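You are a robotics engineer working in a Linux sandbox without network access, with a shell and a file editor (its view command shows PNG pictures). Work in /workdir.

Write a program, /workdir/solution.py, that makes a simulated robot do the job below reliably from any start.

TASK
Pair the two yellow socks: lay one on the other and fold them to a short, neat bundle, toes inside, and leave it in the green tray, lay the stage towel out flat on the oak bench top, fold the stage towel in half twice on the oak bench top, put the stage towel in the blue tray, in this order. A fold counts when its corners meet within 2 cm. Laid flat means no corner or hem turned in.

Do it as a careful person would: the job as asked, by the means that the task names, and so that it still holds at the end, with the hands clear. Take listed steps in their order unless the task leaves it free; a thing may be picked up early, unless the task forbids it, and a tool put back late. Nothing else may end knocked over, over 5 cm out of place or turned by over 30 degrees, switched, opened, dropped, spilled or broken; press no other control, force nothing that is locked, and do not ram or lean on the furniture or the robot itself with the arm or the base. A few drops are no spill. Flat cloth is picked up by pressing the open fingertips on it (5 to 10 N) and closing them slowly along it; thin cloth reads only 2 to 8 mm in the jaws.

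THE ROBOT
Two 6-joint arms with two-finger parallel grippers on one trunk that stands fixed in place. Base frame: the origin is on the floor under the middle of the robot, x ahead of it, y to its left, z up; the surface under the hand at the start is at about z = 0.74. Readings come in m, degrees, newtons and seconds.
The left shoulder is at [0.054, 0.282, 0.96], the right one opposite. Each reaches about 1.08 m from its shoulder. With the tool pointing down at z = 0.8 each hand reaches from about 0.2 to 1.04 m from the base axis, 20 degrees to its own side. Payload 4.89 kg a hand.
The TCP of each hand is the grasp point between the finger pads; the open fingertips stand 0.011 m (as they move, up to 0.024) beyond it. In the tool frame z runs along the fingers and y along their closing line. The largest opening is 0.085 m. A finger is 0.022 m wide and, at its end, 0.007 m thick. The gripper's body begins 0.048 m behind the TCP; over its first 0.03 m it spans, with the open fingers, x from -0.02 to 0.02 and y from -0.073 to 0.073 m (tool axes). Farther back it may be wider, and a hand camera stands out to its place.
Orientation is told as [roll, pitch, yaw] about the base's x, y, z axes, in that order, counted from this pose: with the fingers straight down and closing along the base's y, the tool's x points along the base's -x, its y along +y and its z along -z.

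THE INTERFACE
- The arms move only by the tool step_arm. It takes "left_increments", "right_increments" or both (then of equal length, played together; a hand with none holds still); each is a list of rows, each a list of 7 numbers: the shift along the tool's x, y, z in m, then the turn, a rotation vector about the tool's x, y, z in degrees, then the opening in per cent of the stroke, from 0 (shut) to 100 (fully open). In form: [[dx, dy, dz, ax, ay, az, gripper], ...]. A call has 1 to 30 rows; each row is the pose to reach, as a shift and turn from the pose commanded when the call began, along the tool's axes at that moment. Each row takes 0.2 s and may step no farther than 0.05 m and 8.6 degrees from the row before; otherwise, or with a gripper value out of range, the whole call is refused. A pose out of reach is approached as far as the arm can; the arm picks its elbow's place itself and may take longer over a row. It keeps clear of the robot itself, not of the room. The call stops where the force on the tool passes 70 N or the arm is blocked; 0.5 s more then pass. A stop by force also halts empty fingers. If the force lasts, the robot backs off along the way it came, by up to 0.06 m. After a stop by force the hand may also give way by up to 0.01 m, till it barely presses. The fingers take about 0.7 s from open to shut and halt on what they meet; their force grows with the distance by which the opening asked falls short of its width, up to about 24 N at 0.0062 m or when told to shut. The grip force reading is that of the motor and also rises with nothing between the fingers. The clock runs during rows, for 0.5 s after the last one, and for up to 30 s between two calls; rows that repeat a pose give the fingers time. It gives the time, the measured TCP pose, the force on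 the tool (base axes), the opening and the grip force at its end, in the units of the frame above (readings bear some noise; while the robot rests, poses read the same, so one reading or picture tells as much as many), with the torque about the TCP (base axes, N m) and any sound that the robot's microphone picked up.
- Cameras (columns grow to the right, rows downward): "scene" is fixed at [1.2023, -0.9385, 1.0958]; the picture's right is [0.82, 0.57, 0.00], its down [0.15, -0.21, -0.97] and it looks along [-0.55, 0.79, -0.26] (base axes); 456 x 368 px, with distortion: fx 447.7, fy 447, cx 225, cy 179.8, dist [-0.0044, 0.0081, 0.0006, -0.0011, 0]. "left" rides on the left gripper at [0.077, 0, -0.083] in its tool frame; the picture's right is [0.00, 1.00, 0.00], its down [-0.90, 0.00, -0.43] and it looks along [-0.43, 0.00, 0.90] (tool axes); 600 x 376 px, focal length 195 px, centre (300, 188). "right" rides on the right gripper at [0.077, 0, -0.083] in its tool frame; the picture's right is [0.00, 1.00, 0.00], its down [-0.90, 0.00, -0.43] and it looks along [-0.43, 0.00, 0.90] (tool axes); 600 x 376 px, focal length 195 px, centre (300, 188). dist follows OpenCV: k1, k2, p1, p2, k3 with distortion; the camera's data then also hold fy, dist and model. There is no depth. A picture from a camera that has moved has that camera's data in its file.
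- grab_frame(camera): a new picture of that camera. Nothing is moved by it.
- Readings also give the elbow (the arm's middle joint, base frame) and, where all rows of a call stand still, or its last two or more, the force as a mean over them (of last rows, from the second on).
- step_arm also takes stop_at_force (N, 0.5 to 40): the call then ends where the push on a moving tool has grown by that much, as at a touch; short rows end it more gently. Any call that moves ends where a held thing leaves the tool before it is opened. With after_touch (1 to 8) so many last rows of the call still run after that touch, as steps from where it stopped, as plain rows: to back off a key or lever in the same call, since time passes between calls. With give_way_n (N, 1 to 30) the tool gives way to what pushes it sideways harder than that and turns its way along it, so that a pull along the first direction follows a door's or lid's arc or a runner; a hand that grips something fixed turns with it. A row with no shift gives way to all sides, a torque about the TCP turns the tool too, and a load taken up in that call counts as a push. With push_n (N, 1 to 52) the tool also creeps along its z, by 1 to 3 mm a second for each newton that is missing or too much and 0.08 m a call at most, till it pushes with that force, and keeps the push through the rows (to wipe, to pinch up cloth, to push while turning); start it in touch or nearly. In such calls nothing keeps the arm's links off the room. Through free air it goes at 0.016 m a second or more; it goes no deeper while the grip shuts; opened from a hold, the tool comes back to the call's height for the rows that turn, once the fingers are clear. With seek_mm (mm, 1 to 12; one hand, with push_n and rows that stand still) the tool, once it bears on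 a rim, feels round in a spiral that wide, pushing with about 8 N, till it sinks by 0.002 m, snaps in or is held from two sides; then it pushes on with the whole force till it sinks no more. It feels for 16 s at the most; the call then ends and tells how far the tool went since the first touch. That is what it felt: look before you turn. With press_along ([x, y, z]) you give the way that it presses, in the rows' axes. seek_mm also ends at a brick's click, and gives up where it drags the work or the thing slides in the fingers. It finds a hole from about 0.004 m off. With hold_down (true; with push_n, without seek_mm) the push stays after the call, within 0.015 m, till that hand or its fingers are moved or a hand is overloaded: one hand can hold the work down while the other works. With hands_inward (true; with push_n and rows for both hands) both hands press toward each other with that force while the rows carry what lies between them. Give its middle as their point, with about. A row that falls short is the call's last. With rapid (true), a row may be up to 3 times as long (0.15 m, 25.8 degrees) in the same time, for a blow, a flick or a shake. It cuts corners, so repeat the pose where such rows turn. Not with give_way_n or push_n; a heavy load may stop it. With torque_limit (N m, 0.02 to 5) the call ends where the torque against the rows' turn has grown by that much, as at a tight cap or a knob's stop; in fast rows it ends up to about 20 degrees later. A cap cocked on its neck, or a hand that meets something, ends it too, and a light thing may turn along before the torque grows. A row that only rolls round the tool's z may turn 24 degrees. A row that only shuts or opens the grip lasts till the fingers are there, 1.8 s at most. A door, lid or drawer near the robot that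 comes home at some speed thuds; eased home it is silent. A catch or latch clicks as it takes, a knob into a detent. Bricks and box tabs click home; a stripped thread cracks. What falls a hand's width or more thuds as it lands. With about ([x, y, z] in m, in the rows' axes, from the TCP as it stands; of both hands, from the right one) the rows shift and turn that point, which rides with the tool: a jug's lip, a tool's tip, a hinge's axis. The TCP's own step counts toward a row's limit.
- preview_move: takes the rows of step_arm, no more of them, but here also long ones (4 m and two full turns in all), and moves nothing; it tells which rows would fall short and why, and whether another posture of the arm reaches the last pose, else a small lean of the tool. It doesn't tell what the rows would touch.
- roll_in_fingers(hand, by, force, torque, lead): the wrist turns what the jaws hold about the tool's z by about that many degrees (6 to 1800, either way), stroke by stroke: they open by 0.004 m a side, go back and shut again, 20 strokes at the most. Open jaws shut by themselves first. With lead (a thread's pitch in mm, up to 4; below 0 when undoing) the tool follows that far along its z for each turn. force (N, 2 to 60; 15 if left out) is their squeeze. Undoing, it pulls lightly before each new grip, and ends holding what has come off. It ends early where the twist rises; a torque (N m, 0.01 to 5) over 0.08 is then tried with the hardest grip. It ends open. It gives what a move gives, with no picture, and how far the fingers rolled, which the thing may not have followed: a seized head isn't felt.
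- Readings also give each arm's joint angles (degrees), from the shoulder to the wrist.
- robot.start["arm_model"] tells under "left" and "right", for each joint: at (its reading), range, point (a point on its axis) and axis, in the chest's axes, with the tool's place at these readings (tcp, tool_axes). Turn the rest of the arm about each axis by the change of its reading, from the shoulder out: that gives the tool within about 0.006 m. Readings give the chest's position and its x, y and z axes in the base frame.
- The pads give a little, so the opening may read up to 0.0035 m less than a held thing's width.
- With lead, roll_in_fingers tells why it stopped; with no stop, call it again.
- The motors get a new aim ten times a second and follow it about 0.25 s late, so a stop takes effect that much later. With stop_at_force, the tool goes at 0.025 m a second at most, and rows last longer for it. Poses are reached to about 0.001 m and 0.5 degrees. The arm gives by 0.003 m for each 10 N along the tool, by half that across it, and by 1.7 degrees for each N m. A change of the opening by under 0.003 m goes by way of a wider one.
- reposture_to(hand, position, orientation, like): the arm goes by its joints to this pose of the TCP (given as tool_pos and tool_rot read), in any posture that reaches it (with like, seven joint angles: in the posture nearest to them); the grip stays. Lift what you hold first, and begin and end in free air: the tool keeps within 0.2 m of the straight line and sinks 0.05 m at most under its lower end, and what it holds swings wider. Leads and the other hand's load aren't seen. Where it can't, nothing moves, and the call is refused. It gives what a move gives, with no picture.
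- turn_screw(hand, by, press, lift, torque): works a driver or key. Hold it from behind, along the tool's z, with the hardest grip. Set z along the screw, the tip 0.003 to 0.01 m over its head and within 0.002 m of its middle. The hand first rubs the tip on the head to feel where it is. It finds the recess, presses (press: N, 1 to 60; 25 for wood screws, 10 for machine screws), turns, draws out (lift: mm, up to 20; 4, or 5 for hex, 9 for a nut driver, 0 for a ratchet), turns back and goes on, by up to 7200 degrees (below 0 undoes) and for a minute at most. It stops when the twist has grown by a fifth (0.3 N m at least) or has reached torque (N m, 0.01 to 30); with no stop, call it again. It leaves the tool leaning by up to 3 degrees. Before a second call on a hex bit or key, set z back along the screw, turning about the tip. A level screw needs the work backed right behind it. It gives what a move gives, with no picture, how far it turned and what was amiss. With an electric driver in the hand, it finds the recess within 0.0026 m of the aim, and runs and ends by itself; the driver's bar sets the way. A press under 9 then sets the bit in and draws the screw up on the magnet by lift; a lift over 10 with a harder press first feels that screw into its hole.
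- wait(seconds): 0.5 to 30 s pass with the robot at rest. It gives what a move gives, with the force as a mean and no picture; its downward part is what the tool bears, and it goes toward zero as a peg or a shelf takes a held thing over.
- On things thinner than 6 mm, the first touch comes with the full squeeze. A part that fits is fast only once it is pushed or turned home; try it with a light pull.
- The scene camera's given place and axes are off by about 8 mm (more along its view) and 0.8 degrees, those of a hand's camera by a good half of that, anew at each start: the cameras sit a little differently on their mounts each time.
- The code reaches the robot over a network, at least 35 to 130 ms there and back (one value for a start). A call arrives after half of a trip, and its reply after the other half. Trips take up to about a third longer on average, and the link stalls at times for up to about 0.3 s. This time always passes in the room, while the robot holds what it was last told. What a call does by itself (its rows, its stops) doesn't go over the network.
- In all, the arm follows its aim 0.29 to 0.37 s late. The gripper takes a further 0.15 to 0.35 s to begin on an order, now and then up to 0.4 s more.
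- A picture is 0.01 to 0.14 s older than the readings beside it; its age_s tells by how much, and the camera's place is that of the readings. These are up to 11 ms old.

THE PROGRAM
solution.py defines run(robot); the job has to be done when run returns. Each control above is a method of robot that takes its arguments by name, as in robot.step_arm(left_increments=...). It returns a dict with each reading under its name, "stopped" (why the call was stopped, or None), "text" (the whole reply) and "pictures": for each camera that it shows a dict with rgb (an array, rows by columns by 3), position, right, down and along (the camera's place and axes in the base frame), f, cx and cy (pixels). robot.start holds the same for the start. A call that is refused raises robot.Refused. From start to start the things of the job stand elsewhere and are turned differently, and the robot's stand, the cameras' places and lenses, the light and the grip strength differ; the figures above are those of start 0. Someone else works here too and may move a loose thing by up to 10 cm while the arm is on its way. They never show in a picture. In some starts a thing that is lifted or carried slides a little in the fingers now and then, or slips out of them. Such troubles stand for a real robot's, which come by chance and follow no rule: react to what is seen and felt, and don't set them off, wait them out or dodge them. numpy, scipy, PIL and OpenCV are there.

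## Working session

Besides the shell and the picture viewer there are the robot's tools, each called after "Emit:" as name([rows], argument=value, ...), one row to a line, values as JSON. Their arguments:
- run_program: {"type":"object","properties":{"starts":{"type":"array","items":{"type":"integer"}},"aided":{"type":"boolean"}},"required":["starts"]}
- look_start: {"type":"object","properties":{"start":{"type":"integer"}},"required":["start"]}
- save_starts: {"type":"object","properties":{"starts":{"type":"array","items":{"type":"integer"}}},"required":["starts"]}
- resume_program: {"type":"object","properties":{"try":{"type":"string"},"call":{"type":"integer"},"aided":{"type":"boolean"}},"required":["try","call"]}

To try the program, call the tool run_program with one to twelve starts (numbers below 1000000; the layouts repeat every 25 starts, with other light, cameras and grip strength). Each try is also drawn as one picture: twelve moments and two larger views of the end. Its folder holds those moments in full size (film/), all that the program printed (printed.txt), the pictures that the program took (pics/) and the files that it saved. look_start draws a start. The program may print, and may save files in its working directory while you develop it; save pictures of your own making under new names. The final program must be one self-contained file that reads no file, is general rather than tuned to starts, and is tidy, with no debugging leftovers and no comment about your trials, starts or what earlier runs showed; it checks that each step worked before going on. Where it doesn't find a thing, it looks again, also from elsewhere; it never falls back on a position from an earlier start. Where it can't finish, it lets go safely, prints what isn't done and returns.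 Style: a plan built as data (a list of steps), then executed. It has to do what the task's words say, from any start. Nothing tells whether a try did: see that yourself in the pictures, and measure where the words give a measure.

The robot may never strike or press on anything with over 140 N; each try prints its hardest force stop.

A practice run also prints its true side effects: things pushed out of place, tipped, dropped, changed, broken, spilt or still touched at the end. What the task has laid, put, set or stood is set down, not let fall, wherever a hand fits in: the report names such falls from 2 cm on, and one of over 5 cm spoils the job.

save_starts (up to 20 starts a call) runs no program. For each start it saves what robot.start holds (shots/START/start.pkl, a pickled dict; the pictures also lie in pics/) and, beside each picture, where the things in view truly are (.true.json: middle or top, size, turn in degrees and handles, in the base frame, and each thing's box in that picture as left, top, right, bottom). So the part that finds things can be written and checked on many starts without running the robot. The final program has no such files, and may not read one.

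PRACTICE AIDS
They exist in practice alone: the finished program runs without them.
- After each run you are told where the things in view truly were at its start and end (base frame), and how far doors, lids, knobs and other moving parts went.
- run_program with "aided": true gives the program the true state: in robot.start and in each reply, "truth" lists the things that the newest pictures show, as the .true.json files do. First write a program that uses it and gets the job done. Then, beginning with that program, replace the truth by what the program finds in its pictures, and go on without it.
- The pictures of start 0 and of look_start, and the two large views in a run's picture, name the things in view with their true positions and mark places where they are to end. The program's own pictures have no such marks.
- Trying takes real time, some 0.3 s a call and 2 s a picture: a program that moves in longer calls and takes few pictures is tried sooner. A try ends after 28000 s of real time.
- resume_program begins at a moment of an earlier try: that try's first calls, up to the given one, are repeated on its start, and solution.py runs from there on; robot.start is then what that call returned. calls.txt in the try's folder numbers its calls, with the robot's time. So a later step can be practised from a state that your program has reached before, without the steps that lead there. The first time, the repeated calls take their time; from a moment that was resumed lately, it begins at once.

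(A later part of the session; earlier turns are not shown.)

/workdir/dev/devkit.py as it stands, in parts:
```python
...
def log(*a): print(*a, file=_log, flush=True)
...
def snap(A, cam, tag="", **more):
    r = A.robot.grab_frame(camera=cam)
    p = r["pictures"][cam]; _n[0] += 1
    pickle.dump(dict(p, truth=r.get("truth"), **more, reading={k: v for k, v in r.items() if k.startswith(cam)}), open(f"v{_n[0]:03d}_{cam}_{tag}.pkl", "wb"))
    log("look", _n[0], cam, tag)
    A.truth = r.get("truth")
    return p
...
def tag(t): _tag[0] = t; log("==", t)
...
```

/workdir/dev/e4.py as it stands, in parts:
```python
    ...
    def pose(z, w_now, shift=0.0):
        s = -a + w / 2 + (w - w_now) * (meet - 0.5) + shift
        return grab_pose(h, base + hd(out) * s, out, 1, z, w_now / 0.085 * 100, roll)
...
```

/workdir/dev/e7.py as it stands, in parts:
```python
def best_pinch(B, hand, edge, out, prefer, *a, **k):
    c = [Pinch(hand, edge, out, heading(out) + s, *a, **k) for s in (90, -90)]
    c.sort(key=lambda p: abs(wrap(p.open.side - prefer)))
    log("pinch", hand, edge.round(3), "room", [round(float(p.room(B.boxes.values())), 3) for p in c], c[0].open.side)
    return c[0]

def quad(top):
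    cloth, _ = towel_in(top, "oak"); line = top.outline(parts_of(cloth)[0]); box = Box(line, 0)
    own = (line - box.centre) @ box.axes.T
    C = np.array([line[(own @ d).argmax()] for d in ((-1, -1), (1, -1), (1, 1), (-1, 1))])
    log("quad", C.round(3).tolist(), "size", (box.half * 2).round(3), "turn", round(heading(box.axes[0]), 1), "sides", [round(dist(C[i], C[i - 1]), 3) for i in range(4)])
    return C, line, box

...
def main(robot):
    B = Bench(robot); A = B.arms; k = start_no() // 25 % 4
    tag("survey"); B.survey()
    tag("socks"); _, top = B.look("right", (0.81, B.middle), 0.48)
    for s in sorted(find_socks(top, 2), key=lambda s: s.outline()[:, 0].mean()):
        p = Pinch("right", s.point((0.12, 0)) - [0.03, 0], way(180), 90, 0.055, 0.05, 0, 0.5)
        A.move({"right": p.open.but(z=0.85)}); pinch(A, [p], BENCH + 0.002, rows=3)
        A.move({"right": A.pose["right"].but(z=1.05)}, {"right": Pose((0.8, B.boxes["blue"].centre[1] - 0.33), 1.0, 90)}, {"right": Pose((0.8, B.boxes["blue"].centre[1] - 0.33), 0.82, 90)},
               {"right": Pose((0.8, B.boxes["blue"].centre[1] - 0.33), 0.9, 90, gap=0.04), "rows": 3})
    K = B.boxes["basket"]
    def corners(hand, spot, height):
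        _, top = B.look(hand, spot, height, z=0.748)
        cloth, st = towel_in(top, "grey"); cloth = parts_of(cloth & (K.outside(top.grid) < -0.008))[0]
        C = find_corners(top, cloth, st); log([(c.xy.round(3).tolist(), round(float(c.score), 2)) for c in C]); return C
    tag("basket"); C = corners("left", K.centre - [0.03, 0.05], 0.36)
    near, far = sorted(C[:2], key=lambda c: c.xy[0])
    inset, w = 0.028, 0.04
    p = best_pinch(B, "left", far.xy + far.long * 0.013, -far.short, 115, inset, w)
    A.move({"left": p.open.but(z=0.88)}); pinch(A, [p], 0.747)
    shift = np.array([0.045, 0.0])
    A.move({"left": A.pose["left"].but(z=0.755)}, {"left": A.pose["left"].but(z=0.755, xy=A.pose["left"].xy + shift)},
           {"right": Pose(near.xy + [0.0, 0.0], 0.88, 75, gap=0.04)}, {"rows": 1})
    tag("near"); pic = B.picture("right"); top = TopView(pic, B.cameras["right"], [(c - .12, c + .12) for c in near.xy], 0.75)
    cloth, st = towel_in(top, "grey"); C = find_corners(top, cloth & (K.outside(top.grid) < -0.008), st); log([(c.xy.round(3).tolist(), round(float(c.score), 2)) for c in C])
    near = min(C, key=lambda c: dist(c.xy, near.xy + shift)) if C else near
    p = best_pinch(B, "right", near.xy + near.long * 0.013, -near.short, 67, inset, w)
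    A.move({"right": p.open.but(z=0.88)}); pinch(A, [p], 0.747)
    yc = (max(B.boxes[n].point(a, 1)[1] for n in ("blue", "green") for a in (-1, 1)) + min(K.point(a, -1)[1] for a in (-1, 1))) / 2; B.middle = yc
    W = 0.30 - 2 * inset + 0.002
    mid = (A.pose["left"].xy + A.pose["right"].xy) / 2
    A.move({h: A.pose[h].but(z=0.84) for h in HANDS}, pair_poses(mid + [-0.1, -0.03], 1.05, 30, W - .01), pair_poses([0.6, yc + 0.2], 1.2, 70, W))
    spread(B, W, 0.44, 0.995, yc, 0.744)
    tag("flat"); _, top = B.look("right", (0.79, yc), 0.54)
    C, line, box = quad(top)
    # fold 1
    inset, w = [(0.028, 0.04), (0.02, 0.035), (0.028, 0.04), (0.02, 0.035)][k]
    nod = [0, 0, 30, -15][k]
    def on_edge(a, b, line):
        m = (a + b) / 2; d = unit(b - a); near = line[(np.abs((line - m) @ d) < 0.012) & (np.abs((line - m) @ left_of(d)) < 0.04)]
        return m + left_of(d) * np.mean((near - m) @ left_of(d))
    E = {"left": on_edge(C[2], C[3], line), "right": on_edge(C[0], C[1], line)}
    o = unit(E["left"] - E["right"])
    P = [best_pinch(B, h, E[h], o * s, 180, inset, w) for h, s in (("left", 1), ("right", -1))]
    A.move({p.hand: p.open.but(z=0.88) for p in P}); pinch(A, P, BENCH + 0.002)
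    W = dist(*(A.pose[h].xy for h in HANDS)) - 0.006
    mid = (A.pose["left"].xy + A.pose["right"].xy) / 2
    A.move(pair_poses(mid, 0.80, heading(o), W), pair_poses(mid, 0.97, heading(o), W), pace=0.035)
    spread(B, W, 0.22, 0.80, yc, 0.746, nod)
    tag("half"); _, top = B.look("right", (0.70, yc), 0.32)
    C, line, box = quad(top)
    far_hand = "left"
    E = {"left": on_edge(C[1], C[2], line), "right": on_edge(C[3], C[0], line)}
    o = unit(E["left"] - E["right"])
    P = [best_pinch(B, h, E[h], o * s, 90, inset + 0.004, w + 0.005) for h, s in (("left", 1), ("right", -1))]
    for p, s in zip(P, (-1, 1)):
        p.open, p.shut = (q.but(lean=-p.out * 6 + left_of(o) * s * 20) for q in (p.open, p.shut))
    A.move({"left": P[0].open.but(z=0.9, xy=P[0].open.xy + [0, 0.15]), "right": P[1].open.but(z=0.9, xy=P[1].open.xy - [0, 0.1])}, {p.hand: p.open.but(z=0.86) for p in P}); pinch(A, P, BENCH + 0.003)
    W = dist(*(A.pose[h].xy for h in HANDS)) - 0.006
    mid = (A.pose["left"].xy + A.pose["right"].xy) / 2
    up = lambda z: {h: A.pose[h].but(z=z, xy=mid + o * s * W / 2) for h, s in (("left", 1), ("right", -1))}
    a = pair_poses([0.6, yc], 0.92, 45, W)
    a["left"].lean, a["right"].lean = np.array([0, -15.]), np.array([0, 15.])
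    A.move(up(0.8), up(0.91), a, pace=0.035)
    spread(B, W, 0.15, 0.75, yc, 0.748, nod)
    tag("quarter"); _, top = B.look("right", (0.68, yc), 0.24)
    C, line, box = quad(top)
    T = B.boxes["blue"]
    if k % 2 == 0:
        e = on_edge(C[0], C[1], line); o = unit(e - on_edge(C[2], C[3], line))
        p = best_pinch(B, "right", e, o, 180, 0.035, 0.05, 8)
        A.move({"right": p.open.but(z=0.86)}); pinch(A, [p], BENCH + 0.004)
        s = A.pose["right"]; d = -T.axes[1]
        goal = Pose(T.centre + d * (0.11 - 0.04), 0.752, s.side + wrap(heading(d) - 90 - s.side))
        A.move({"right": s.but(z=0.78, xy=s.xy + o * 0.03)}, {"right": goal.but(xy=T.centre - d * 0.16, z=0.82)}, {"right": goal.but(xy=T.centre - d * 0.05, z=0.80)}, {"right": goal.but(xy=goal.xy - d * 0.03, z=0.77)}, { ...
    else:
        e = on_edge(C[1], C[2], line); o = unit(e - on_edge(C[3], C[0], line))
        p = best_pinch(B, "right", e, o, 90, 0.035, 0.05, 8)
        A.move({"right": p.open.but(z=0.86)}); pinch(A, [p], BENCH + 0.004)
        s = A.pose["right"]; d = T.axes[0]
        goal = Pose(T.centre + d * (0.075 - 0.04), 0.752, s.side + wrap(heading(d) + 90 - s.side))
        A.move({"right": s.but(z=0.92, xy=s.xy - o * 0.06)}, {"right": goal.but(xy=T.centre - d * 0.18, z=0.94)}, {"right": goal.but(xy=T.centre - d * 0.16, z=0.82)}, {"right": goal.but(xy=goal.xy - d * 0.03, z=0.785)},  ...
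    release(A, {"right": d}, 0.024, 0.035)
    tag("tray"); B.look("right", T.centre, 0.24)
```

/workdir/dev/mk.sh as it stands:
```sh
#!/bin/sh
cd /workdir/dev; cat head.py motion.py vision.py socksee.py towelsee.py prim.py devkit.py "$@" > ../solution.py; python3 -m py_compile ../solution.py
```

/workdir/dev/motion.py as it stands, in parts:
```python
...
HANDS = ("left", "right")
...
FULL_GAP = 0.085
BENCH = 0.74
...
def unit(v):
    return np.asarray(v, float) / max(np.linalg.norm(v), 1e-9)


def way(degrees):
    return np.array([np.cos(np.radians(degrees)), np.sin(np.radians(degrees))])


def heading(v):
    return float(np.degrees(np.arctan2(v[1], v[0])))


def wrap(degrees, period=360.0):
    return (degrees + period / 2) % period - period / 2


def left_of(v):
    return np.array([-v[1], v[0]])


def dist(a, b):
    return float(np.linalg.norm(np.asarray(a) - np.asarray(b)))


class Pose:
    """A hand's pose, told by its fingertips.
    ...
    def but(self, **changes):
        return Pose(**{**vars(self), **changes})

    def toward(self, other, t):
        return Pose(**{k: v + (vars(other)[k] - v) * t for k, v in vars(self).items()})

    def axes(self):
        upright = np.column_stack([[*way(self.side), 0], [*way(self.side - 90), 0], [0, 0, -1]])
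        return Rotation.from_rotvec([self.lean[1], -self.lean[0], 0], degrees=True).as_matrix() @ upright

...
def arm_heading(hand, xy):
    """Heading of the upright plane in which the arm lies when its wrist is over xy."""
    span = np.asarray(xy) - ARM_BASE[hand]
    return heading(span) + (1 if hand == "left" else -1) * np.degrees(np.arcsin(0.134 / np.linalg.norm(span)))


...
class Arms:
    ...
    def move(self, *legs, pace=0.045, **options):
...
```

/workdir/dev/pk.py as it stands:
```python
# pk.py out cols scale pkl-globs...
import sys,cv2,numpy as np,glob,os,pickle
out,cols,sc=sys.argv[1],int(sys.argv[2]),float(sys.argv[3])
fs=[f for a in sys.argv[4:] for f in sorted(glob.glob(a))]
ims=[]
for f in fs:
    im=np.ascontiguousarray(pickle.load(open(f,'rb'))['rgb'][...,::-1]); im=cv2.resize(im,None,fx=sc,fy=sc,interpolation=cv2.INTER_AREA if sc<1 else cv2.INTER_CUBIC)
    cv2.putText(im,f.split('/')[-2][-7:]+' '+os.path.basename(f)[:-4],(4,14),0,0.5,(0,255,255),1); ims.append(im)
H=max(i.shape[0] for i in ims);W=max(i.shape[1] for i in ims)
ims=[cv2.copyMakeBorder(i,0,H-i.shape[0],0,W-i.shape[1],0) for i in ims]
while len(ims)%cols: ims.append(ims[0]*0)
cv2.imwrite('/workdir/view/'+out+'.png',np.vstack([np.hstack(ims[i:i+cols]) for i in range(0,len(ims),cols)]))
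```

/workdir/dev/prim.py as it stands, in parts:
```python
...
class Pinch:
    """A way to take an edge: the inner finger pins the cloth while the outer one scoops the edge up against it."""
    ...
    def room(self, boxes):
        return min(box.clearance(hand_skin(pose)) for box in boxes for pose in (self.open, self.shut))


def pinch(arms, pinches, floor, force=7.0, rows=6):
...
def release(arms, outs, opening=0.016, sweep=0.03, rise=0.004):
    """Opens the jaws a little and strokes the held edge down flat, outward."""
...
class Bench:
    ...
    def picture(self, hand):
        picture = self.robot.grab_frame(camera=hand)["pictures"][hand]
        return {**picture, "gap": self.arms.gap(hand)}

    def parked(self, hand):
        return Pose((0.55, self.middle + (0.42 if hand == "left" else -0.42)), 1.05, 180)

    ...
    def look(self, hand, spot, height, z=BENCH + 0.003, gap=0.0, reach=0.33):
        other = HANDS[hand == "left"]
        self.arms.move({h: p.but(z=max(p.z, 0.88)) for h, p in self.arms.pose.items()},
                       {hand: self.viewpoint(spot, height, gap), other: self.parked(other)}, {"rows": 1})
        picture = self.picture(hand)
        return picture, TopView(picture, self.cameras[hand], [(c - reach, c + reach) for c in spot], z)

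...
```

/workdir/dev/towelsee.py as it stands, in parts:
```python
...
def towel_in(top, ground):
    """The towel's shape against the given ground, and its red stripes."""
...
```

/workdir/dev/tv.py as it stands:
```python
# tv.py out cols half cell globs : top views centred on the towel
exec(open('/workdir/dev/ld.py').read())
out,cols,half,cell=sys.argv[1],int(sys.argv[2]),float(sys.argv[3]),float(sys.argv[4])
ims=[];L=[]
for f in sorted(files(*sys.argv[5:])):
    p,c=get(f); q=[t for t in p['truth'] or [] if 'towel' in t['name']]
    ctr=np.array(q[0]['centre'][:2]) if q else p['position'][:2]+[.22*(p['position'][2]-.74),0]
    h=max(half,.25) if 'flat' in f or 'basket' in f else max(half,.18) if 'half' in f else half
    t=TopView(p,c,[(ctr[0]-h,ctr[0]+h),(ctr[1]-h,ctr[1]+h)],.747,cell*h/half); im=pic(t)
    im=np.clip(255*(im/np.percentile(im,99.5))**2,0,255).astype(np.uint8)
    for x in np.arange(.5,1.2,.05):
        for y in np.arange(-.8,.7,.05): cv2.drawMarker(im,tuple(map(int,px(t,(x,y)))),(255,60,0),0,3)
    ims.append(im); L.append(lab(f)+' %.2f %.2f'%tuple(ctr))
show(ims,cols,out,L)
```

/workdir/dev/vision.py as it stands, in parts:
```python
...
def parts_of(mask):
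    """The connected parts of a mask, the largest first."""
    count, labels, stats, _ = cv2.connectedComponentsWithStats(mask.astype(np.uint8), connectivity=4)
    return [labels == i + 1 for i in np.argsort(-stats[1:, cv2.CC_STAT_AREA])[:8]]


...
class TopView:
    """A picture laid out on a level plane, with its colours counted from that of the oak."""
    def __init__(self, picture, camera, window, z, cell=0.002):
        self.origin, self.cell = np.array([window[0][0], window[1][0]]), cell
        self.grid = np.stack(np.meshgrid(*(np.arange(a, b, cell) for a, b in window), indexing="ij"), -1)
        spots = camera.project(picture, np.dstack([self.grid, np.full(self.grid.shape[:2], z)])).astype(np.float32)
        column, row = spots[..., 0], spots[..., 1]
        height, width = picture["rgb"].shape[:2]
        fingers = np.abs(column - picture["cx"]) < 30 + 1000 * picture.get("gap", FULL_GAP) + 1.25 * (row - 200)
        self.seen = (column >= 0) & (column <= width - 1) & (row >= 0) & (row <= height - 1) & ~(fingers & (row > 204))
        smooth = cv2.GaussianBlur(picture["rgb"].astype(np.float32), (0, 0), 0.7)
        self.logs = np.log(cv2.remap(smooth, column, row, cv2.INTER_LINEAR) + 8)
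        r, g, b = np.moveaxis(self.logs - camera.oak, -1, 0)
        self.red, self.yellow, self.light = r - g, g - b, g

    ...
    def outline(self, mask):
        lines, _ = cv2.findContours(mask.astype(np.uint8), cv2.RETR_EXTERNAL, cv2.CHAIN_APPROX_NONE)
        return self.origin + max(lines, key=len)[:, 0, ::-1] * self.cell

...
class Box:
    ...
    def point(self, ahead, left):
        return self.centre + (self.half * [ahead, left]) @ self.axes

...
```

View /workdir/view/a.png

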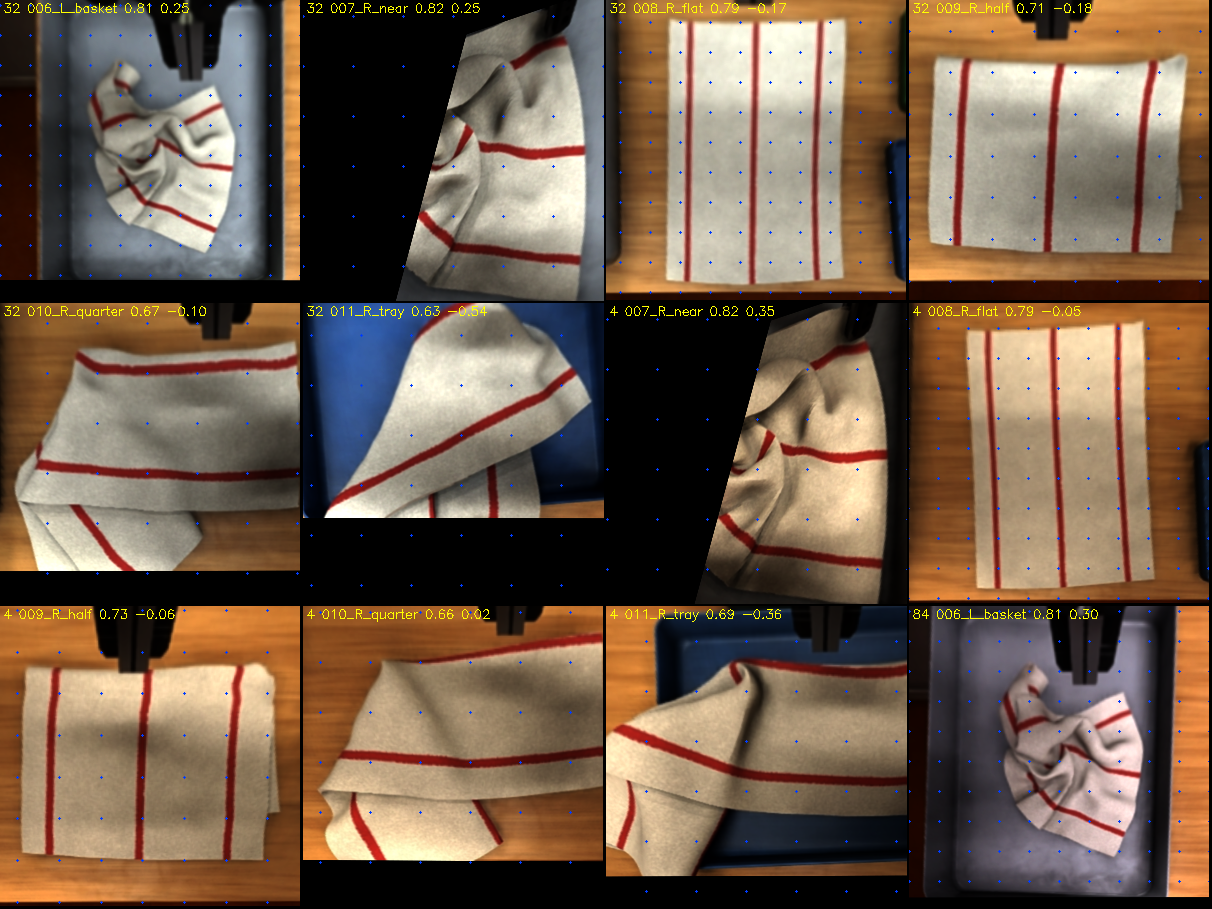

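```bash
cd /workdir/dev; python3 - <<'E'
s=open('vision.py').read()
s=s.replace('''        fingers = np.abs(column - picture["cx"]) < 30 + 1000 * picture.get("gap", FULL_GAP) + 1.25 * (row - 200)
''','''        breadth = np.interp(row, [200, 222, 240, 376], [22, 26, 75, 290]) + 1000 * picture.get("gap", FULL_GAP)
        fingers = (np.abs(column - picture["cx"]) < breadth) & (row > 200)
''').replace('~(fingers & (row > 204))','~fingers')
open('vision.py','w').write(s)
s=open('e7.py').read()
s=s.replace('''s.point((0.12, 0)) - [0.03, 0], way(180), 90, 0.055, 0.05, 0, 0.5)''','''min((s.point(q) for q in ((0.09, 0), (0.27, 0.105))), key=lambda q: q[1]) - [0, 0.03], way(-90), 180, 0.055, 0.05, 0, 0.5)''')
s=s.replace('''A.move({"right": A.pose["right"].but(z=1.05)}, {"right": Pose((0.8, B.boxes["blue"].centre[1] - 0.33), 1.0, 90)}, {"right": Pose((0.8, B.boxes["blue"].centre[1] - 0.33), 0.82, 90)},
               {"right": Pose((0.8, B.boxes["blue"].centre[1] - 0.33), 0.9, 90, gap=0.04), "rows": 3})''','''A.move({"right": A.pose["right"].but(z=0.85)}, {"right": Pose((0.8, B.boxes["blue"].centre[1] - 0.4), 0.98)},
               {"right": Pose((0.8, B.boxes["blue"].centre[1] - 0.45), 0.98, gap=0.04), "rows": 4})''')
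s=s.replace('K.centre - [0.03, 0.05], 0.36','K.centre - [0.01, 0.05], 0.42').replace('shift = np.array([0.045, 0.0])','shift = np.array([0.04, 0.04])')
a=s.index('    # fold 1'); b=s.index('    tag("quarter")')
s=s[:a]+'''    def on_edge(a, b, line):
        m = (a + b) / 2; d = unit(b - a); near = line[(np.abs((line - m) @ d) < 0.012) & (np.abs((line - m) @ left_of(d)) < 0.04)]
        return m + left_of(d) * np.mean((near - m) @ left_of(d))
    def arc(goal, lift):
        start = dict(A.pose); legs = []
        for t in np.radians([15, 35, 55, 75, 95, 115, 135, 155, 170, 180]):
            leg = {}
            for h in goal:
                p = start[h].toward(goal[h], (1 - np.cos(t)) / 2)
                leg[h] = p.but(z=p.z + lift * np.sin(t), side=start[h].side + (goal[h].side - start[h].side) * t / np.pi)
            legs.append(leg)
        A.move(*legs, pace=0.03)
    inset, w, b, extra = [(0.028, 0.04, 0.013, 0.004), (0.022, 0.036, 0.013, 0.004), (0.028, 0.04, 0.008, 0.008), (0.022, 0.036, 0.02, 0.004)][k]
    ax, ay = box.axes
    P = [best_pinch(B, h, c - ax * b, ay * s, 180, inset, w) for h, s, c in (("left", 1, C[2]), ("right", -1, C[1]))]
    A.move({p.hand: p.open.but(z=0.88) for p in P}); pinch(A, P, BENCH + 0.002)
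    goal = {}
    for h, s, c in (("left", 1, C[3]), ("right", -1, C[0])):
        xy = c + ax * b - ay * s * (inset + extra); plane = arm_heading(h, xy)
        goal[h] = Pose(xy, 0.746, np.clip(A.pose[h].side - s * 180, plane + 9, plane + 351))
    arc(goal, 0.16)
    tag("held"); B.picture("left")
    release(A, {"left": ay, "right": -ay}, 0.016, 0.035, 0.002)
    tag("half"); _, top = B.look("right", (0.70, yc), 0.32)
    C, line, box = quad(top); ax, ay = box.axes
    far, near = ("left", "right") if k < 2 else ("right", "left")
    s = 1 if k % 2 == 0 else -1
    src, dst = ((3, 2), (0, 1)) if s == 1 else ((0, 1), (3, 2))
    inset += 0.004; w += 0.005
    P = [best_pinch(B, near, C[src[0]] + ax * 0.016, ay * s, 180, inset, w), best_pinch(B, far, C[src[1]] - ax * 0.022, ay * s, 180, inset, w)]
    P[0].open, P[0].shut = (q.but(lean=q.lean + ax * 28) for q in (P[0].open, P[0].shut))
    A.move({h: B.parked(h) for h in HANDS}, {p.hand: p.open.but(z=0.9, xy=p.open.xy + [0, 0.12 if p.hand == "left" else -0.12]) for p in P}, {p.hand: p.open.but(z=0.84) for p in P}); pinch(A, P, BENCH + 0.003)
    goal = {near: Pose(C[dst[0]] + ax * 0.016 + ay * s * (inset + extra), 0.75, A.pose[near].side, ax * 28),
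            far: Pose(C[dst[1]] - ax * 0.022 + ay * s * (inset + extra), 0.75, A.pose[far].side)}
    arc(goal, 0.085)
    release(A, {h: -ay * s for h in HANDS}, 0.02, 0.04, 0.002)
    A.move({h: A.pose[h].but(z=0.9, xy=A.pose[h].xy + [0, 0.12 if h == "left" else -0.12]) for h in HANDS})
'''+s[b:]
a=s.index('    if k % 2 == 0:\n        e = on_edge')
s=s[:a]+'''    if k % 2 == 0:
        e = on_edge(C[1], C[2], line); o = unit(e - on_edge(C[3], C[0], line))
        p = best_pinch(B, "right", e, o, 270, 0.04, 0.055, 8)
        A.move({"right": p.open.but(z=0.86)}); pinch(A, [p], BENCH + 0.004)
        s = A.pose["right"]; d = -T.axes[1]
        goal = Pose(T.centre + d * (0.11 - 0.045), 0.752, s.side + wrap(heading(d) - 90 - s.side))
        A.move({"right": s.but(z=0.85, xy=s.xy - o * 0.05)}, {"right": s.but(z=0.96, xy=s.xy - o * 0.1)}, {"right": goal.but(xy=T.centre - d * 0.2, z=0.96)},
               {"right": goal.but(xy=T.centre - d * 0.1, z=0.85)}, {"right": goal.but(xy=goal.xy - d * 0.03, z=0.775)}, {"right": goal}, pace=0.03)
    else:
        e = on_edge(C[0], C[1], line); o = unit(e - on_edge(C[2], C[3], line))
        p = best_pinch(B, "right", e, o, 180, 0.04, 0.055, 8)
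        A.move({"right": p.open.but(z=0.86)}); pinch(A, [p], BENCH + 0.004)
        s = A.pose["right"]; d = T.axes[0] * (1 if k == 1 else -1)
        goal = Pose(T.centre + d * (0.075 - 0.045), 0.752, s.side + wrap(heading(d) - heading(o)))
        A.move({"right": s.but(z=0.83, xy=s.xy - o * 0.04)}, {"right": s.but(z=0.92, xy=s.xy - o * 0.06)}, {"right": goal.but(xy=T.centre - d * 0.09, z=0.94)}, {"right": goal.but(xy=T.centre - d * 0.09, z=0.87)},
               {"right": goal.but(xy=goal.xy - d * 0.04, z=0.80)}, {"right": goal}, pace=0.03)
    release(A, {"right": d}, 0.024, 0.04)
    tag("tray"); B.look("right", T.centre, 0.27)
'''
open('e8.py','w').write(s)
E
./mk.sh e8.py
```

```text
(no output)
```

Emit:
run_program(starts=[4,32,58,84])

```text
start 4: the program ran to its end; ended at 161 s after 59 calls; force stops 0; side effects: none; picture: runs/012_start4/film.png
truly, at the start (base frame, m): green tray inside top [0.924, -0.422, 0.744], turned -91.0 degrees; yellow sock middle [0.729, -0.055, 0.742]; yellow sock middle [0.891, -0.069, 0.743]; stage towel middle [0.808, 0.353, 0.767]; oak bench top top [0.949, -0.2, 0.74], turned -90.0 degrees; blue tray inside top [0.701, -0.424, 0.744], turned -88.0 degrees; grey basket middle [0.848, 0.371, 0.775], turned -91.0 degrees; blue tray middle [0.701, -0.424, 0.757], turned -88.0 degrees
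truly, at the end (base frame, m): green tray inside top [0.924, -0.422, 0.744], turned -91.0 degrees; yellow sock middle [0.798, -0.834, 0.754]; yellow sock middle [0.813, -0.847, 0.763]; stage towel middle [0.69, -0.372, 0.764]; oak bench top top [0.949, -0.2, 0.74], turned -90.0 degrees; blue tray inside top [0.701, -0.424, 0.744], turned -88.0 degrees; blue tray middle [0.701, -0.424, 0.757], turned -88.0 degrees; green tray middle [0.924, -0.422, 0.757], turned -91.0 degrees; grey basket middle [0.845, 0.369, 0.775], turned -92.0 degrees

start 32: the program ran to its end; ended at 136 s after 44 calls; force stops 0; side effects: none; picture: runs/012_start32/film.png
truly, at the start (base frame, m): green tray inside top [0.934, -0.515, 0.744], turned -91.0 degrees; yellow sock middle [0.68, -0.147, 0.742]; yellow sock middle [0.94, -0.188, 0.743]; stage towel middle [0.809, 0.252, 0.767]; oak bench top top [0.95, -0.3, 0.74], turned -90.0 degrees; blue tray inside top [0.696, -0.544, 0.744], turned -85.0 degrees; blue tray middle [0.696, -0.544, 0.757], turned -85.0 degrees; grey basket middle [0.822, 0.222, 0.775], turned -90.0 degrees
truly, at the end (base frame, m): green tray inside top [0.934, -0.515, 0.744], turned -91.0 degrees; stage towel middle [0.642, -0.148, 0.745]; oak bench top top [0.95, -0.3, 0.74], turned -90.0 degrees; blue tray inside top [0.696, -0.544, 0.744], turned -85.0 degrees; blue tray middle [0.696, -0.544, 0.757], turned -85.0 degrees; green tray middle [0.934, -0.515, 0.757], turned -91.0 degrees
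STOP out of reach

start 58: the program ran to its end; ended at 72 s after 23 calls; force stops 0; side effects: stage towel is still touched; picture: runs/012_start58/film.png
truly, at the start (base frame, m): green tray inside top [0.934, -0.298, 0.744], turned -93.0 degrees; yellow sock middle [0.73, 0.052, 0.742]; yellow sock middle [0.94, 0.028, 0.743]; stage towel middle [0.808, 0.453, 0.767]; oak bench top top [0.949, -0.1, 0.74], turned -90.0 degrees; blue tray inside top [0.692, -0.326, 0.744], turned -90.0 degrees; grey basket middle [0.816, 0.458, 0.775], turned -87.0 degrees; blue tray middle [0.692, -0.326, 0.757], turned -90.0 degrees
truly, at the end (base frame, m): green tray inside top [0.934, -0.298, 0.744], turned -93.0 degrees; stage towel middle [0.815, 0.456, 0.766]; oak bench top top [0.949, -0.1, 0.74], turned -90.0 degrees; blue tray inside top [0.692, -0.326, 0.744], turned -90.0 degrees; grey basket middle [0.815, 0.457, 0.775], turned -87.0 degrees; cream basket middle [1.222, 0.35, 0.78], turned -90.0 degrees; red t-shirt middle [1.226, 0.483, 0.79]; teal t-shirt middle [1.214, 0.232, 0.788]
STOP out of reach

start 84: the program ran to its end; ended at 163 s after 59 calls; force stops 0; side effects: none; picture: runs/012_start84/film.png
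truly, at the start (base frame, m): green tray inside top [0.929, -0.488, 0.744], turned -89.0 degrees; yellow sock middle [0.681, -0.118, 0.742]; yellow sock middle [0.891, -0.104, 0.743]; stage towel middle [0.809, 0.302, 0.768]; oak bench top top [0.949, -0.25, 0.74], turned -90.0 degrees; blue tray inside top [0.7, -0.472, 0.744], turned -92.0 degrees; grey basket middle [0.81, 0.305, 0.775], turned -92.0 degrees; blue tray middle [0.7, -0.472, 0.757], turned -92.0 degrees
truly, at the end (base frame, m): green tray inside top [0.929, -0.488, 0.744], turned -89.0 degrees; yellow sock middle [0.788, -0.91, 0.752]; yellow sock middle [0.794, -0.889, 0.764]; stage towel middle [0.682, -0.466, 0.764]; oak bench top top [0.949, -0.25, 0.74], turned -90.0 degrees; blue tray inside top [0.7, -0.472, 0.744], turned -92.0 degrees; blue tray middle [0.7, -0.472, 0.757], turned -92.0 degrees; green tray middle [0.929, -0.488, 0.757], turned -89.0 degrees; grey basket middle [0.812, 0.306, 0.775], turned -91.0 degrees
```

```bash
cd /workdir/dev; python3 tv.py a 4 0.15 0.001 '012*/v*flat*' '012*/v*half*' '012*/v*quarter*' '012*/v*tray*';  grep -h -E "push_n|^quad|NOTE" ../runs/012_start{4,32,84,58}/log.txt | cut -c1-330 | sed 's/e\[[^]]*\]//g; s/F\[[^]]*\]//g; s/{.push_n.: 7.0}//' | grep -v " n8 "; tail -3 ../runs/012_start32/log.txt | head -2 | cut -c1-250;  tail -2 ../runs/012_start58/log.txt | head -1| cut -c1-250
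```

```text
[59.7 +7] n11   l: [0.887, 0.25, 0.75] s120 l[-5.0, -3.0]   gap 3.5
[71.8 +11] n11   r: [0.691, 0.237, 0.75] s90 l[6.0, 0.0]   gap 3.6
quad [[0.572, -0.19], [1.002, -0.18], [0.998, 0.106], [0.57, 0.106]] size [0.442 0.298] turn 0.8 sides [0.296, 0.43, 0.286, 0.428]
[100.9 +9] n11   l: [0.985, 0.084, 0.745] s181 l[15.0, -6.0]   gap 4.3 r: [0.989, -0.158, 0.745] s181 l[10.0, 6.0]   gap 4.8
quad [[0.54, -0.202], [0.766, -0.208], [0.76, 0.092], [0.548, 0.084]] size [0.232 0.308] turn 0.8 sides [0.286, 0.226, 0.3, 0.212]
[128.2 +12] n11   l: [0.738, 0.066, 0.746] s181 l[0.0, -6.0]   gap 4.3 r: [0.564, 0.059, 0.746] s181 l[28.0, -6.0]   gap 4.0
quad [[0.552, -0.27], [0.728, -0.26], [0.804, -0.08], [0.564, -0.106]] size [0.256 0.232] turn 0.0 sides [0.164, 0.176, 0.195, 0.241]
[148.4 +17] n11   r: [0.75, -0.178, 0.747] s273 l[-8.0, -0.0]   gap 5.3
[67.2 +8] n11   l: [0.889, 0.147, 0.75] s114 l[-5.0, -2.0]   gap 6.7
[80.7 +12] n11   r: [0.691, 0.144, 0.75] s90 l[6.0, 0.0]   gap 5.7
quad [[0.584, -0.34], [1.016, -0.324], [1.0, -0.028], [0.568, -0.044]] size [0.447 0.3  ] turn 2.2 sides [0.296, 0.432, 0.296, 0.432]
[111.8 +10] n11   l: [0.988, -0.046, 0.745] s182 l[33.0, -6.0]   gap 3.1 r: [1.002, -0.308, 0.745] s182 l[7.0, 6.0]   gap 2.9
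quad [[0.568, -0.308], [0.742, -0.31], [0.752, -0.002], [0.542, 0.018]] size [0.228 0.328] turn -0.7 sides [0.327, 0.174, 0.308, 0.211]
   NOTE ['left hand out of reach, approached as far as the arm can: row 25 (row 25: the arm would meet the other arm; short by 0.017 m and 0.0 degrees)', 'right hand out of reach, approached as far as the arm can: row 25 (row 25: the arm would meet the other arm; short by 0.011 m and 0.0 degrees)']
[61.0 +8] n11   l: [0.889, 0.2, 0.75] s114 l[-5.0, -2.0]   gap 6.5
[73.1 +10] n11   r: [0.694, 0.186, 0.75] s90 l[6.0, 0.0]   gap 3.0
quad [[0.578, -0.252], [1.012, -0.226], [0.998, 0.066], [0.57, 0.042]] size [0.444 0.301] turn 3.1 sides [0.294, 0.435, 0.292, 0.429]
[103.2 +12] n11   l: [0.979, 0.048, 0.745] s183 l[17.0, -6.0]   gap 2.8 r: [0.991, -0.211, 0.745] s183 l[8.0, 6.0]   gap 3.2
quad [[0.574, -0.266], [0.776, -0.256], [0.758, 0.044], [0.566, 0.036]] size [0.207 0.315] turn 3.4 sides [0.302, 0.202, 0.301, 0.192]
[130.4 +11] n11   l: [0.589, -0.246, 0.746] s183 l[28.0, 8.0]   gap 8.6 r: [0.753, -0.238, 0.746] s183 l[-0.0, 6.0]   gap 6.5
quad [[0.568, -0.09], [0.754, -0.08], [0.762, 0.07], [0.564, 0.072]] size [0.213 0.169] turn 3.0 sides [0.162, 0.186, 0.15, 0.198]
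[147.9 +14] n11   r: [0.661, -0.055, 0.747] s179 l[0.0, 8.0]   gap 12.1
[66.1 +10] n11   l: [0.887, 0.352, 0.75] s108 l[-6.0, -2.0]   gap 2.8
   NOTE ['right hand out of reach, approached as far as the arm can: row 24 (row 24: the arm would meet the other arm; short by 0.03 m and 7.0 degrees)']
pinch left [ 0.72 -0.31] room [0.025, 0.025] 179.30972290039062
[136.2 +9] n25   l: [0.72, -0.305, 0.84] s179 l[34.0, 5.0] e[2.1, 14.1, 4.6] F[3.8, 2.0, 1.4] gap 41.3 r: [0.584, -0.303, 0.84] s179 l[28.0, 6.0] e[-0.2, -9.5, 2.0] F[-3.2, -1.7, -0.9] gap 41.0
[71.8 +18] n25   l: [0.927, 0.392, 0.755] s108 l[-6.0, -2.0] e[-0.2, 0.1, -2.2] F[0.1, -0.4, 0.3] gap 2.3 r: [0.64, 0.361, 0.88] s75 l[10.0, 13.0] e[-6.0, -30.0, 6.6] F[0.4, 0.7, 1.1] gap 40.1
```

View /workdir/view/a.png

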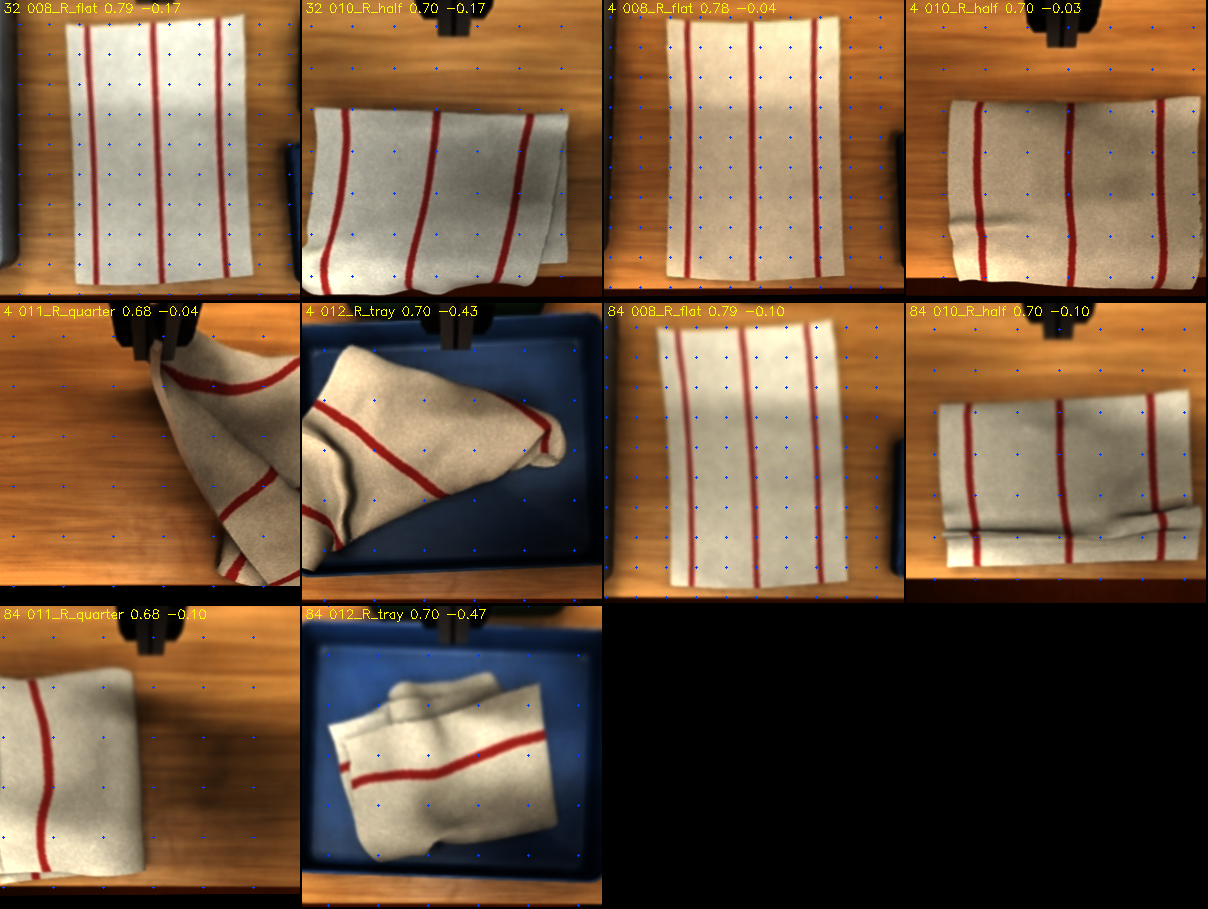

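```bash
cd /workdir/dev; python3 pk.py a 3 0.7 '../runs/012*/v*held*'; grep -h -A4 "s18[0-9] l\[[0-9]*.0, -6.0\].*gap.*r: " ../runs/012_start4/log.txt | cut -c1-230 | sed -n 3,8p; ls ../runs/012_start4/film ../runs/012_start32/film | head -30 | tr '\n' ' '
```

```text
[106.4 +19] n24   l: [0.594, 0.074, 0.794] s18 l[0.0, -0.0] e[1.5, -2.3, -1.4] F[0.7, 0.4, 0.6] gap 3.3 r: [0.596, -0.158, 0.794] s343 l[0.0, 0.0] e[2.1, 2.9, -2.7] F[0.7, -0.2, 0.2] gap 3.5
[108.4 +8] n3   l: [0.583, 0.074, 0.746] s1 l[0.0, 0.0] e[1.3, -1.1, 1.9] F[-0.9, 2.1, 8.8] gap 2.3 r: [0.585, -0.158, 0.746] s361 l[0.0, 0.0] e[2.1, 0.5, 3.0] F[1.8, -0.2, 12.0] gap 3.5
== held
look 9 left held
--
[123.9 +7] n24   l: [0.738, 0.082, 0.84] s181 l[0.0, -6.0] e[-0.5, -2.8, 2.4] F[-0.7, 1.3, -0.5] gap 45.0 r: [0.564, 0.074, 0.84] s181 l[28.0, -6.0] e[-0.5, 2.4, -0.0] F[0.2, 0.1, 1.3] gap 45.2
../runs/012_start32/film: 00_0s.png 01_16s.png 02_21s.png 03_34s.png 04_47s.png 05_62s.png 06_73s.png 07_88s.png 08_101s.png 09_118s.png 10_129s.png 11_136s.png  ../runs/012_start4/film: 00_0s.png 01_14s.png 02_28s.png 03_41s.png 04_55s.png 05_72s.png 06_86s.png 07_98s.png 08_117s.png 09_132s.png 10_148s.png 11_161s.png 
```

View /workdir/view/a.png

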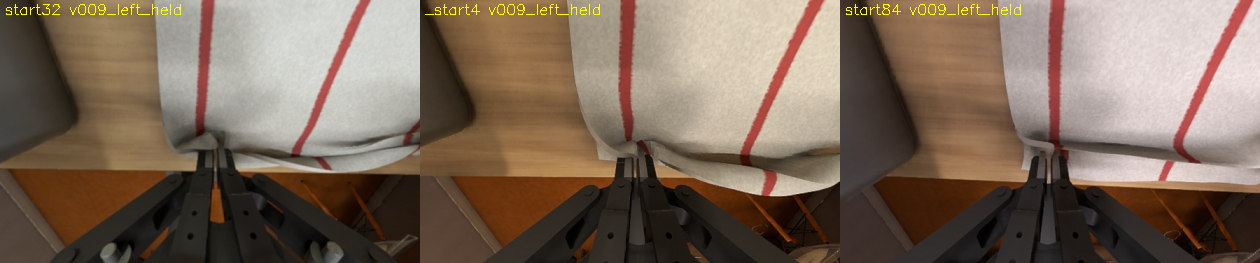

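```bash
cd /workdir/dev; cat >> towelsee.py <<'E'


def sharpened(outline, corner):
    """Where the straight edges on both sides of a rounded corner of an outline meet."""
    index = int(np.linalg.norm(outline - corner, axis=1).argmin())
    lines = []
    for sense in (1, -1):
        run = outline[(index + sense * np.arange(min(40, len(outline) // 4))) % len(outline)]
        run = run[np.abs(np.linalg.norm(run - corner, axis=1) - 0.03) < 0.021]
        if len(run) < 5:
            return np.array(corner)
        dx, dy, x, y = cv2.fitLine(run.astype(np.float32), cv2.DIST_L2, 0, 0.01, 0.01).ravel()
        lines.append((-dy, dx, dx * y - dy * x))
    normals, offsets = np.array(lines)[:, :2], np.array(lines)[:, 2]
    if abs(np.linalg.det(normals)) < 0.7:
        return np.array(corner)
    meeting = np.linalg.solve(normals, offsets)
    return meeting if dist(meeting, corner) < 0.015 else np.array(corner)
E
python3 - <<'E'
s=open('e8.py').read()
s=s.replace('C = np.array([line[(own @ d).argmax()] for','C = np.array([sharpened(line, line[(own @ d).argmax()]) for')
a=s.index('    p = best_pinch(B, "left", far.xy'); b=s.index('    yc = (max(')
s=s[:a]+'''    P = []
    for h, c, side in (("left", far, 115), ("right", near, 67)):
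        options = []
        for nod in (0, 12, 24):
            for roll, ww, bb in ((6, 0.04, 0.013), (2, 0.036, 0.016)):
                p = Pinch(h, c.xy + c.long * bb, -c.short, heading(c.long), inset, ww, roll)
                p.open, p.shut = (q.but(lean=q.lean - c.long * nod) for q in (p.open, p.shut))
                options.append((p.room(B.boxes.values()), p))
        log(h, [round(float(r), 3) for r, p in options])
        P.append(max(options, key=lambda o: min(o[0], 0.006))[1])
    A.move({"left": P[0].open.but(z=0.88), "right": A.pose["right"].but(side=90)}, {"right": P[1].open.but(z=0.88)}); pinch(A, P, 0.747)
'''+s[b:]
a=s.index('    inset, w, b, extra'); b=s.index('    tag("half")')
s=s[:a]+'''    inset, w, b, extra = [(0.028, 0.04, 0.015, 0.004), (0.022, 0.036, 0.015, 0.004), (0.028, 0.04, 0.02, 0.008), (0.022, 0.036, 0.015, 0.0)][k]
    ax, ay = box.axes
    S = {"left": 1, "right": -1}
    P = [best_pinch(B, h, c - ay * S[h] * b, -ax, 180 - 90 * S[h], inset, w) for h, c in (("left", C[3]), ("right", C[0]))]
    A.move({p.hand: p.open.but(z=0.88) for p in P}); pinch(A, P, BENCH + 0.002)
    W = dist(*(A.pose[h].xy for h in HANDS)) - 0.002
    def at(x, z): return {h: Pose((x, yc + S[h] * W / 2), BENCH + z, 180 - 90 * S[h]) for h in HANDS}
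    A.move(at(0.61, 0.05), at(0.60, 0.12), at(0.52, 0.17), at(0.58, 0.19), {"rows": 2}, pace=0.025)
    tag("drawn"); goal = {}; F = {}
    for h in HANDS:
        guess = np.array([0.835, yc + S[h] * 0.15])
        top = TopView(B.picture(h), B.cameras[h], [(guess[0] - 0.11, guess[0] + 0.12), (guess[1] - .09, guess[1] + .09)], 0.742)
        line = top.outline(parts_of(towel_in(top, "oak")[0])[0])
        F[h] = sharpened(line, line[(line @ [1, S[h]]).argmax()])
    log("far", F)
    ay = unit(F["left"] - F["right"]); ax = -left_of(ay); mid = (F["left"] + F["right"]) / 2 - ax * (inset + extra)
    R = 0.217 - inset
    A.move(*[{h: Pose(mid + ay * S[h] * W / 2 - ax * R * (1 - np.sin(t)), 0.745 + 0.17 * np.cos(t), 180 - 90 * S[h] + heading(ax)) for h in HANDS} for t in np.radians([10, 30, 50, 65, 80, 90])], pace=0.025)
    tag("held"); B.picture("left")
    release(A, {h: ax for h in HANDS}, 0.016, 0.035, 0.002)
'''+s[b:]
s=s.replace('B.look("right", (0.70, yc), 0.32)','B.look("right", (0.73, yc), 0.32)')
s=s.replace('far, near = ("left", "right") if k < 2 else ("right", "left")','far, near = "right", "left"')
s=s.replace('C[src[0]] + ax * 0.016','C[src[0]] + ax * 0.02').replace('C[src[1]] - ax * 0.022','C[src[1]] - ax * 0.016').replace('C[dst[0]] + ax * 0.016','C[dst[0]] + ax * 0.02').replace('C[dst[1]] - ax * 0.022','C[dst[1]] - ax * 0.016')
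s=s.replace('B.look("right", (0.68, yc), 0.24)','B.look("right", (0.73, yc - s * 0.075), 0.3)')
a=s.index('    if k % 2 == 0:\n        e = on_edge')
s=s[:a]+'''    if k == 0:
        e = on_edge(C[3], C[0], line); o = unit(e - on_edge(C[1], C[2], line))
        p = best_pinch(B, "right", e, o, 90, 0.04, 0.055, 8)
        A.move({"right": p.open.but(z=0.86)}); pinch(A, [p], BENCH + 0.004)
        s = A.pose["right"]; d = -T.axes[1]
        goal = Pose(T.centre + d * (0.11 - 0.04), 0.752, s.side + wrap(heading(d) - heading(o)))
        A.move({"right": s.but(z=0.85, xy=s.xy - o * 0.05)}, {"right": s.but(z=0.96, xy=s.xy - o * 0.1)}, {"right": goal.but(xy=T.centre - d * 0.22, z=0.96)},
               {"right": goal.but(xy=T.centre - d * 0.1, z=0.83)}, {"right": goal.but(xy=goal.xy - d * 0.03, z=0.775)}, {"right": goal}, pace=0.03)
    else:
        e, f = on_edge(C[0], C[1], line), on_edge(C[2], C[3], line)
        if s == 1: e, f = f, e
        o = unit(e - f); ins = 0.03 if k == 3 else 0.04
        p = best_pinch(B, "right", e, o, 180, ins, ins + 0.015, 8)
        A.move({"right": p.open.but(z=0.86)}); pinch(A, [p], BENCH + 0.004)
        s = A.pose["right"]; d = T.axes[0]
        goal = Pose(T.centre + d * (0.085 - ins), 0.752, s.side + wrap(heading(d) - heading(o)))
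        A.move({"right": s.but(z=0.83, xy=s.xy - o * 0.04)}, {"right": s.but(z=0.92, xy=s.xy - o * 0.06)})
        if k == 2:
            A.move({"right": goal.but(xy=T.centre - d * 0.07, z=0.94)}, {"rows": 2}); snap(A, "scene", "carry")
            A.move({"right": goal.but(xy=T.centre - d * 0.07, z=0.88)}, {"right": goal.but(xy=goal.xy - d * 0.04, z=0.81)}, {"right": goal}, pace=0.025)
        else:
            A.move({"right": goal.but(xy=T.centre - d * 0.19, z=0.94)}, {"rows": 2}); snap(A, "scene", "carry")
            A.move({"right": goal.but(xy=T.centre - d * 0.19, z=0.83)}, {"right": goal.but(xy=T.centre - d * 0.07, z=0.80)}, {"right": goal.but(xy=goal.xy - d * 0.03, z=0.775)}, {"right": goal}, pace=0.025)
    release(A, {"right": d}, 0.024, 0.035)
    tag("tray"); B.look("right", T.centre, 0.27)
'''
open('e9.py','w').write(s)
E
./mk.sh e9.py
```

```text
(no output)
```

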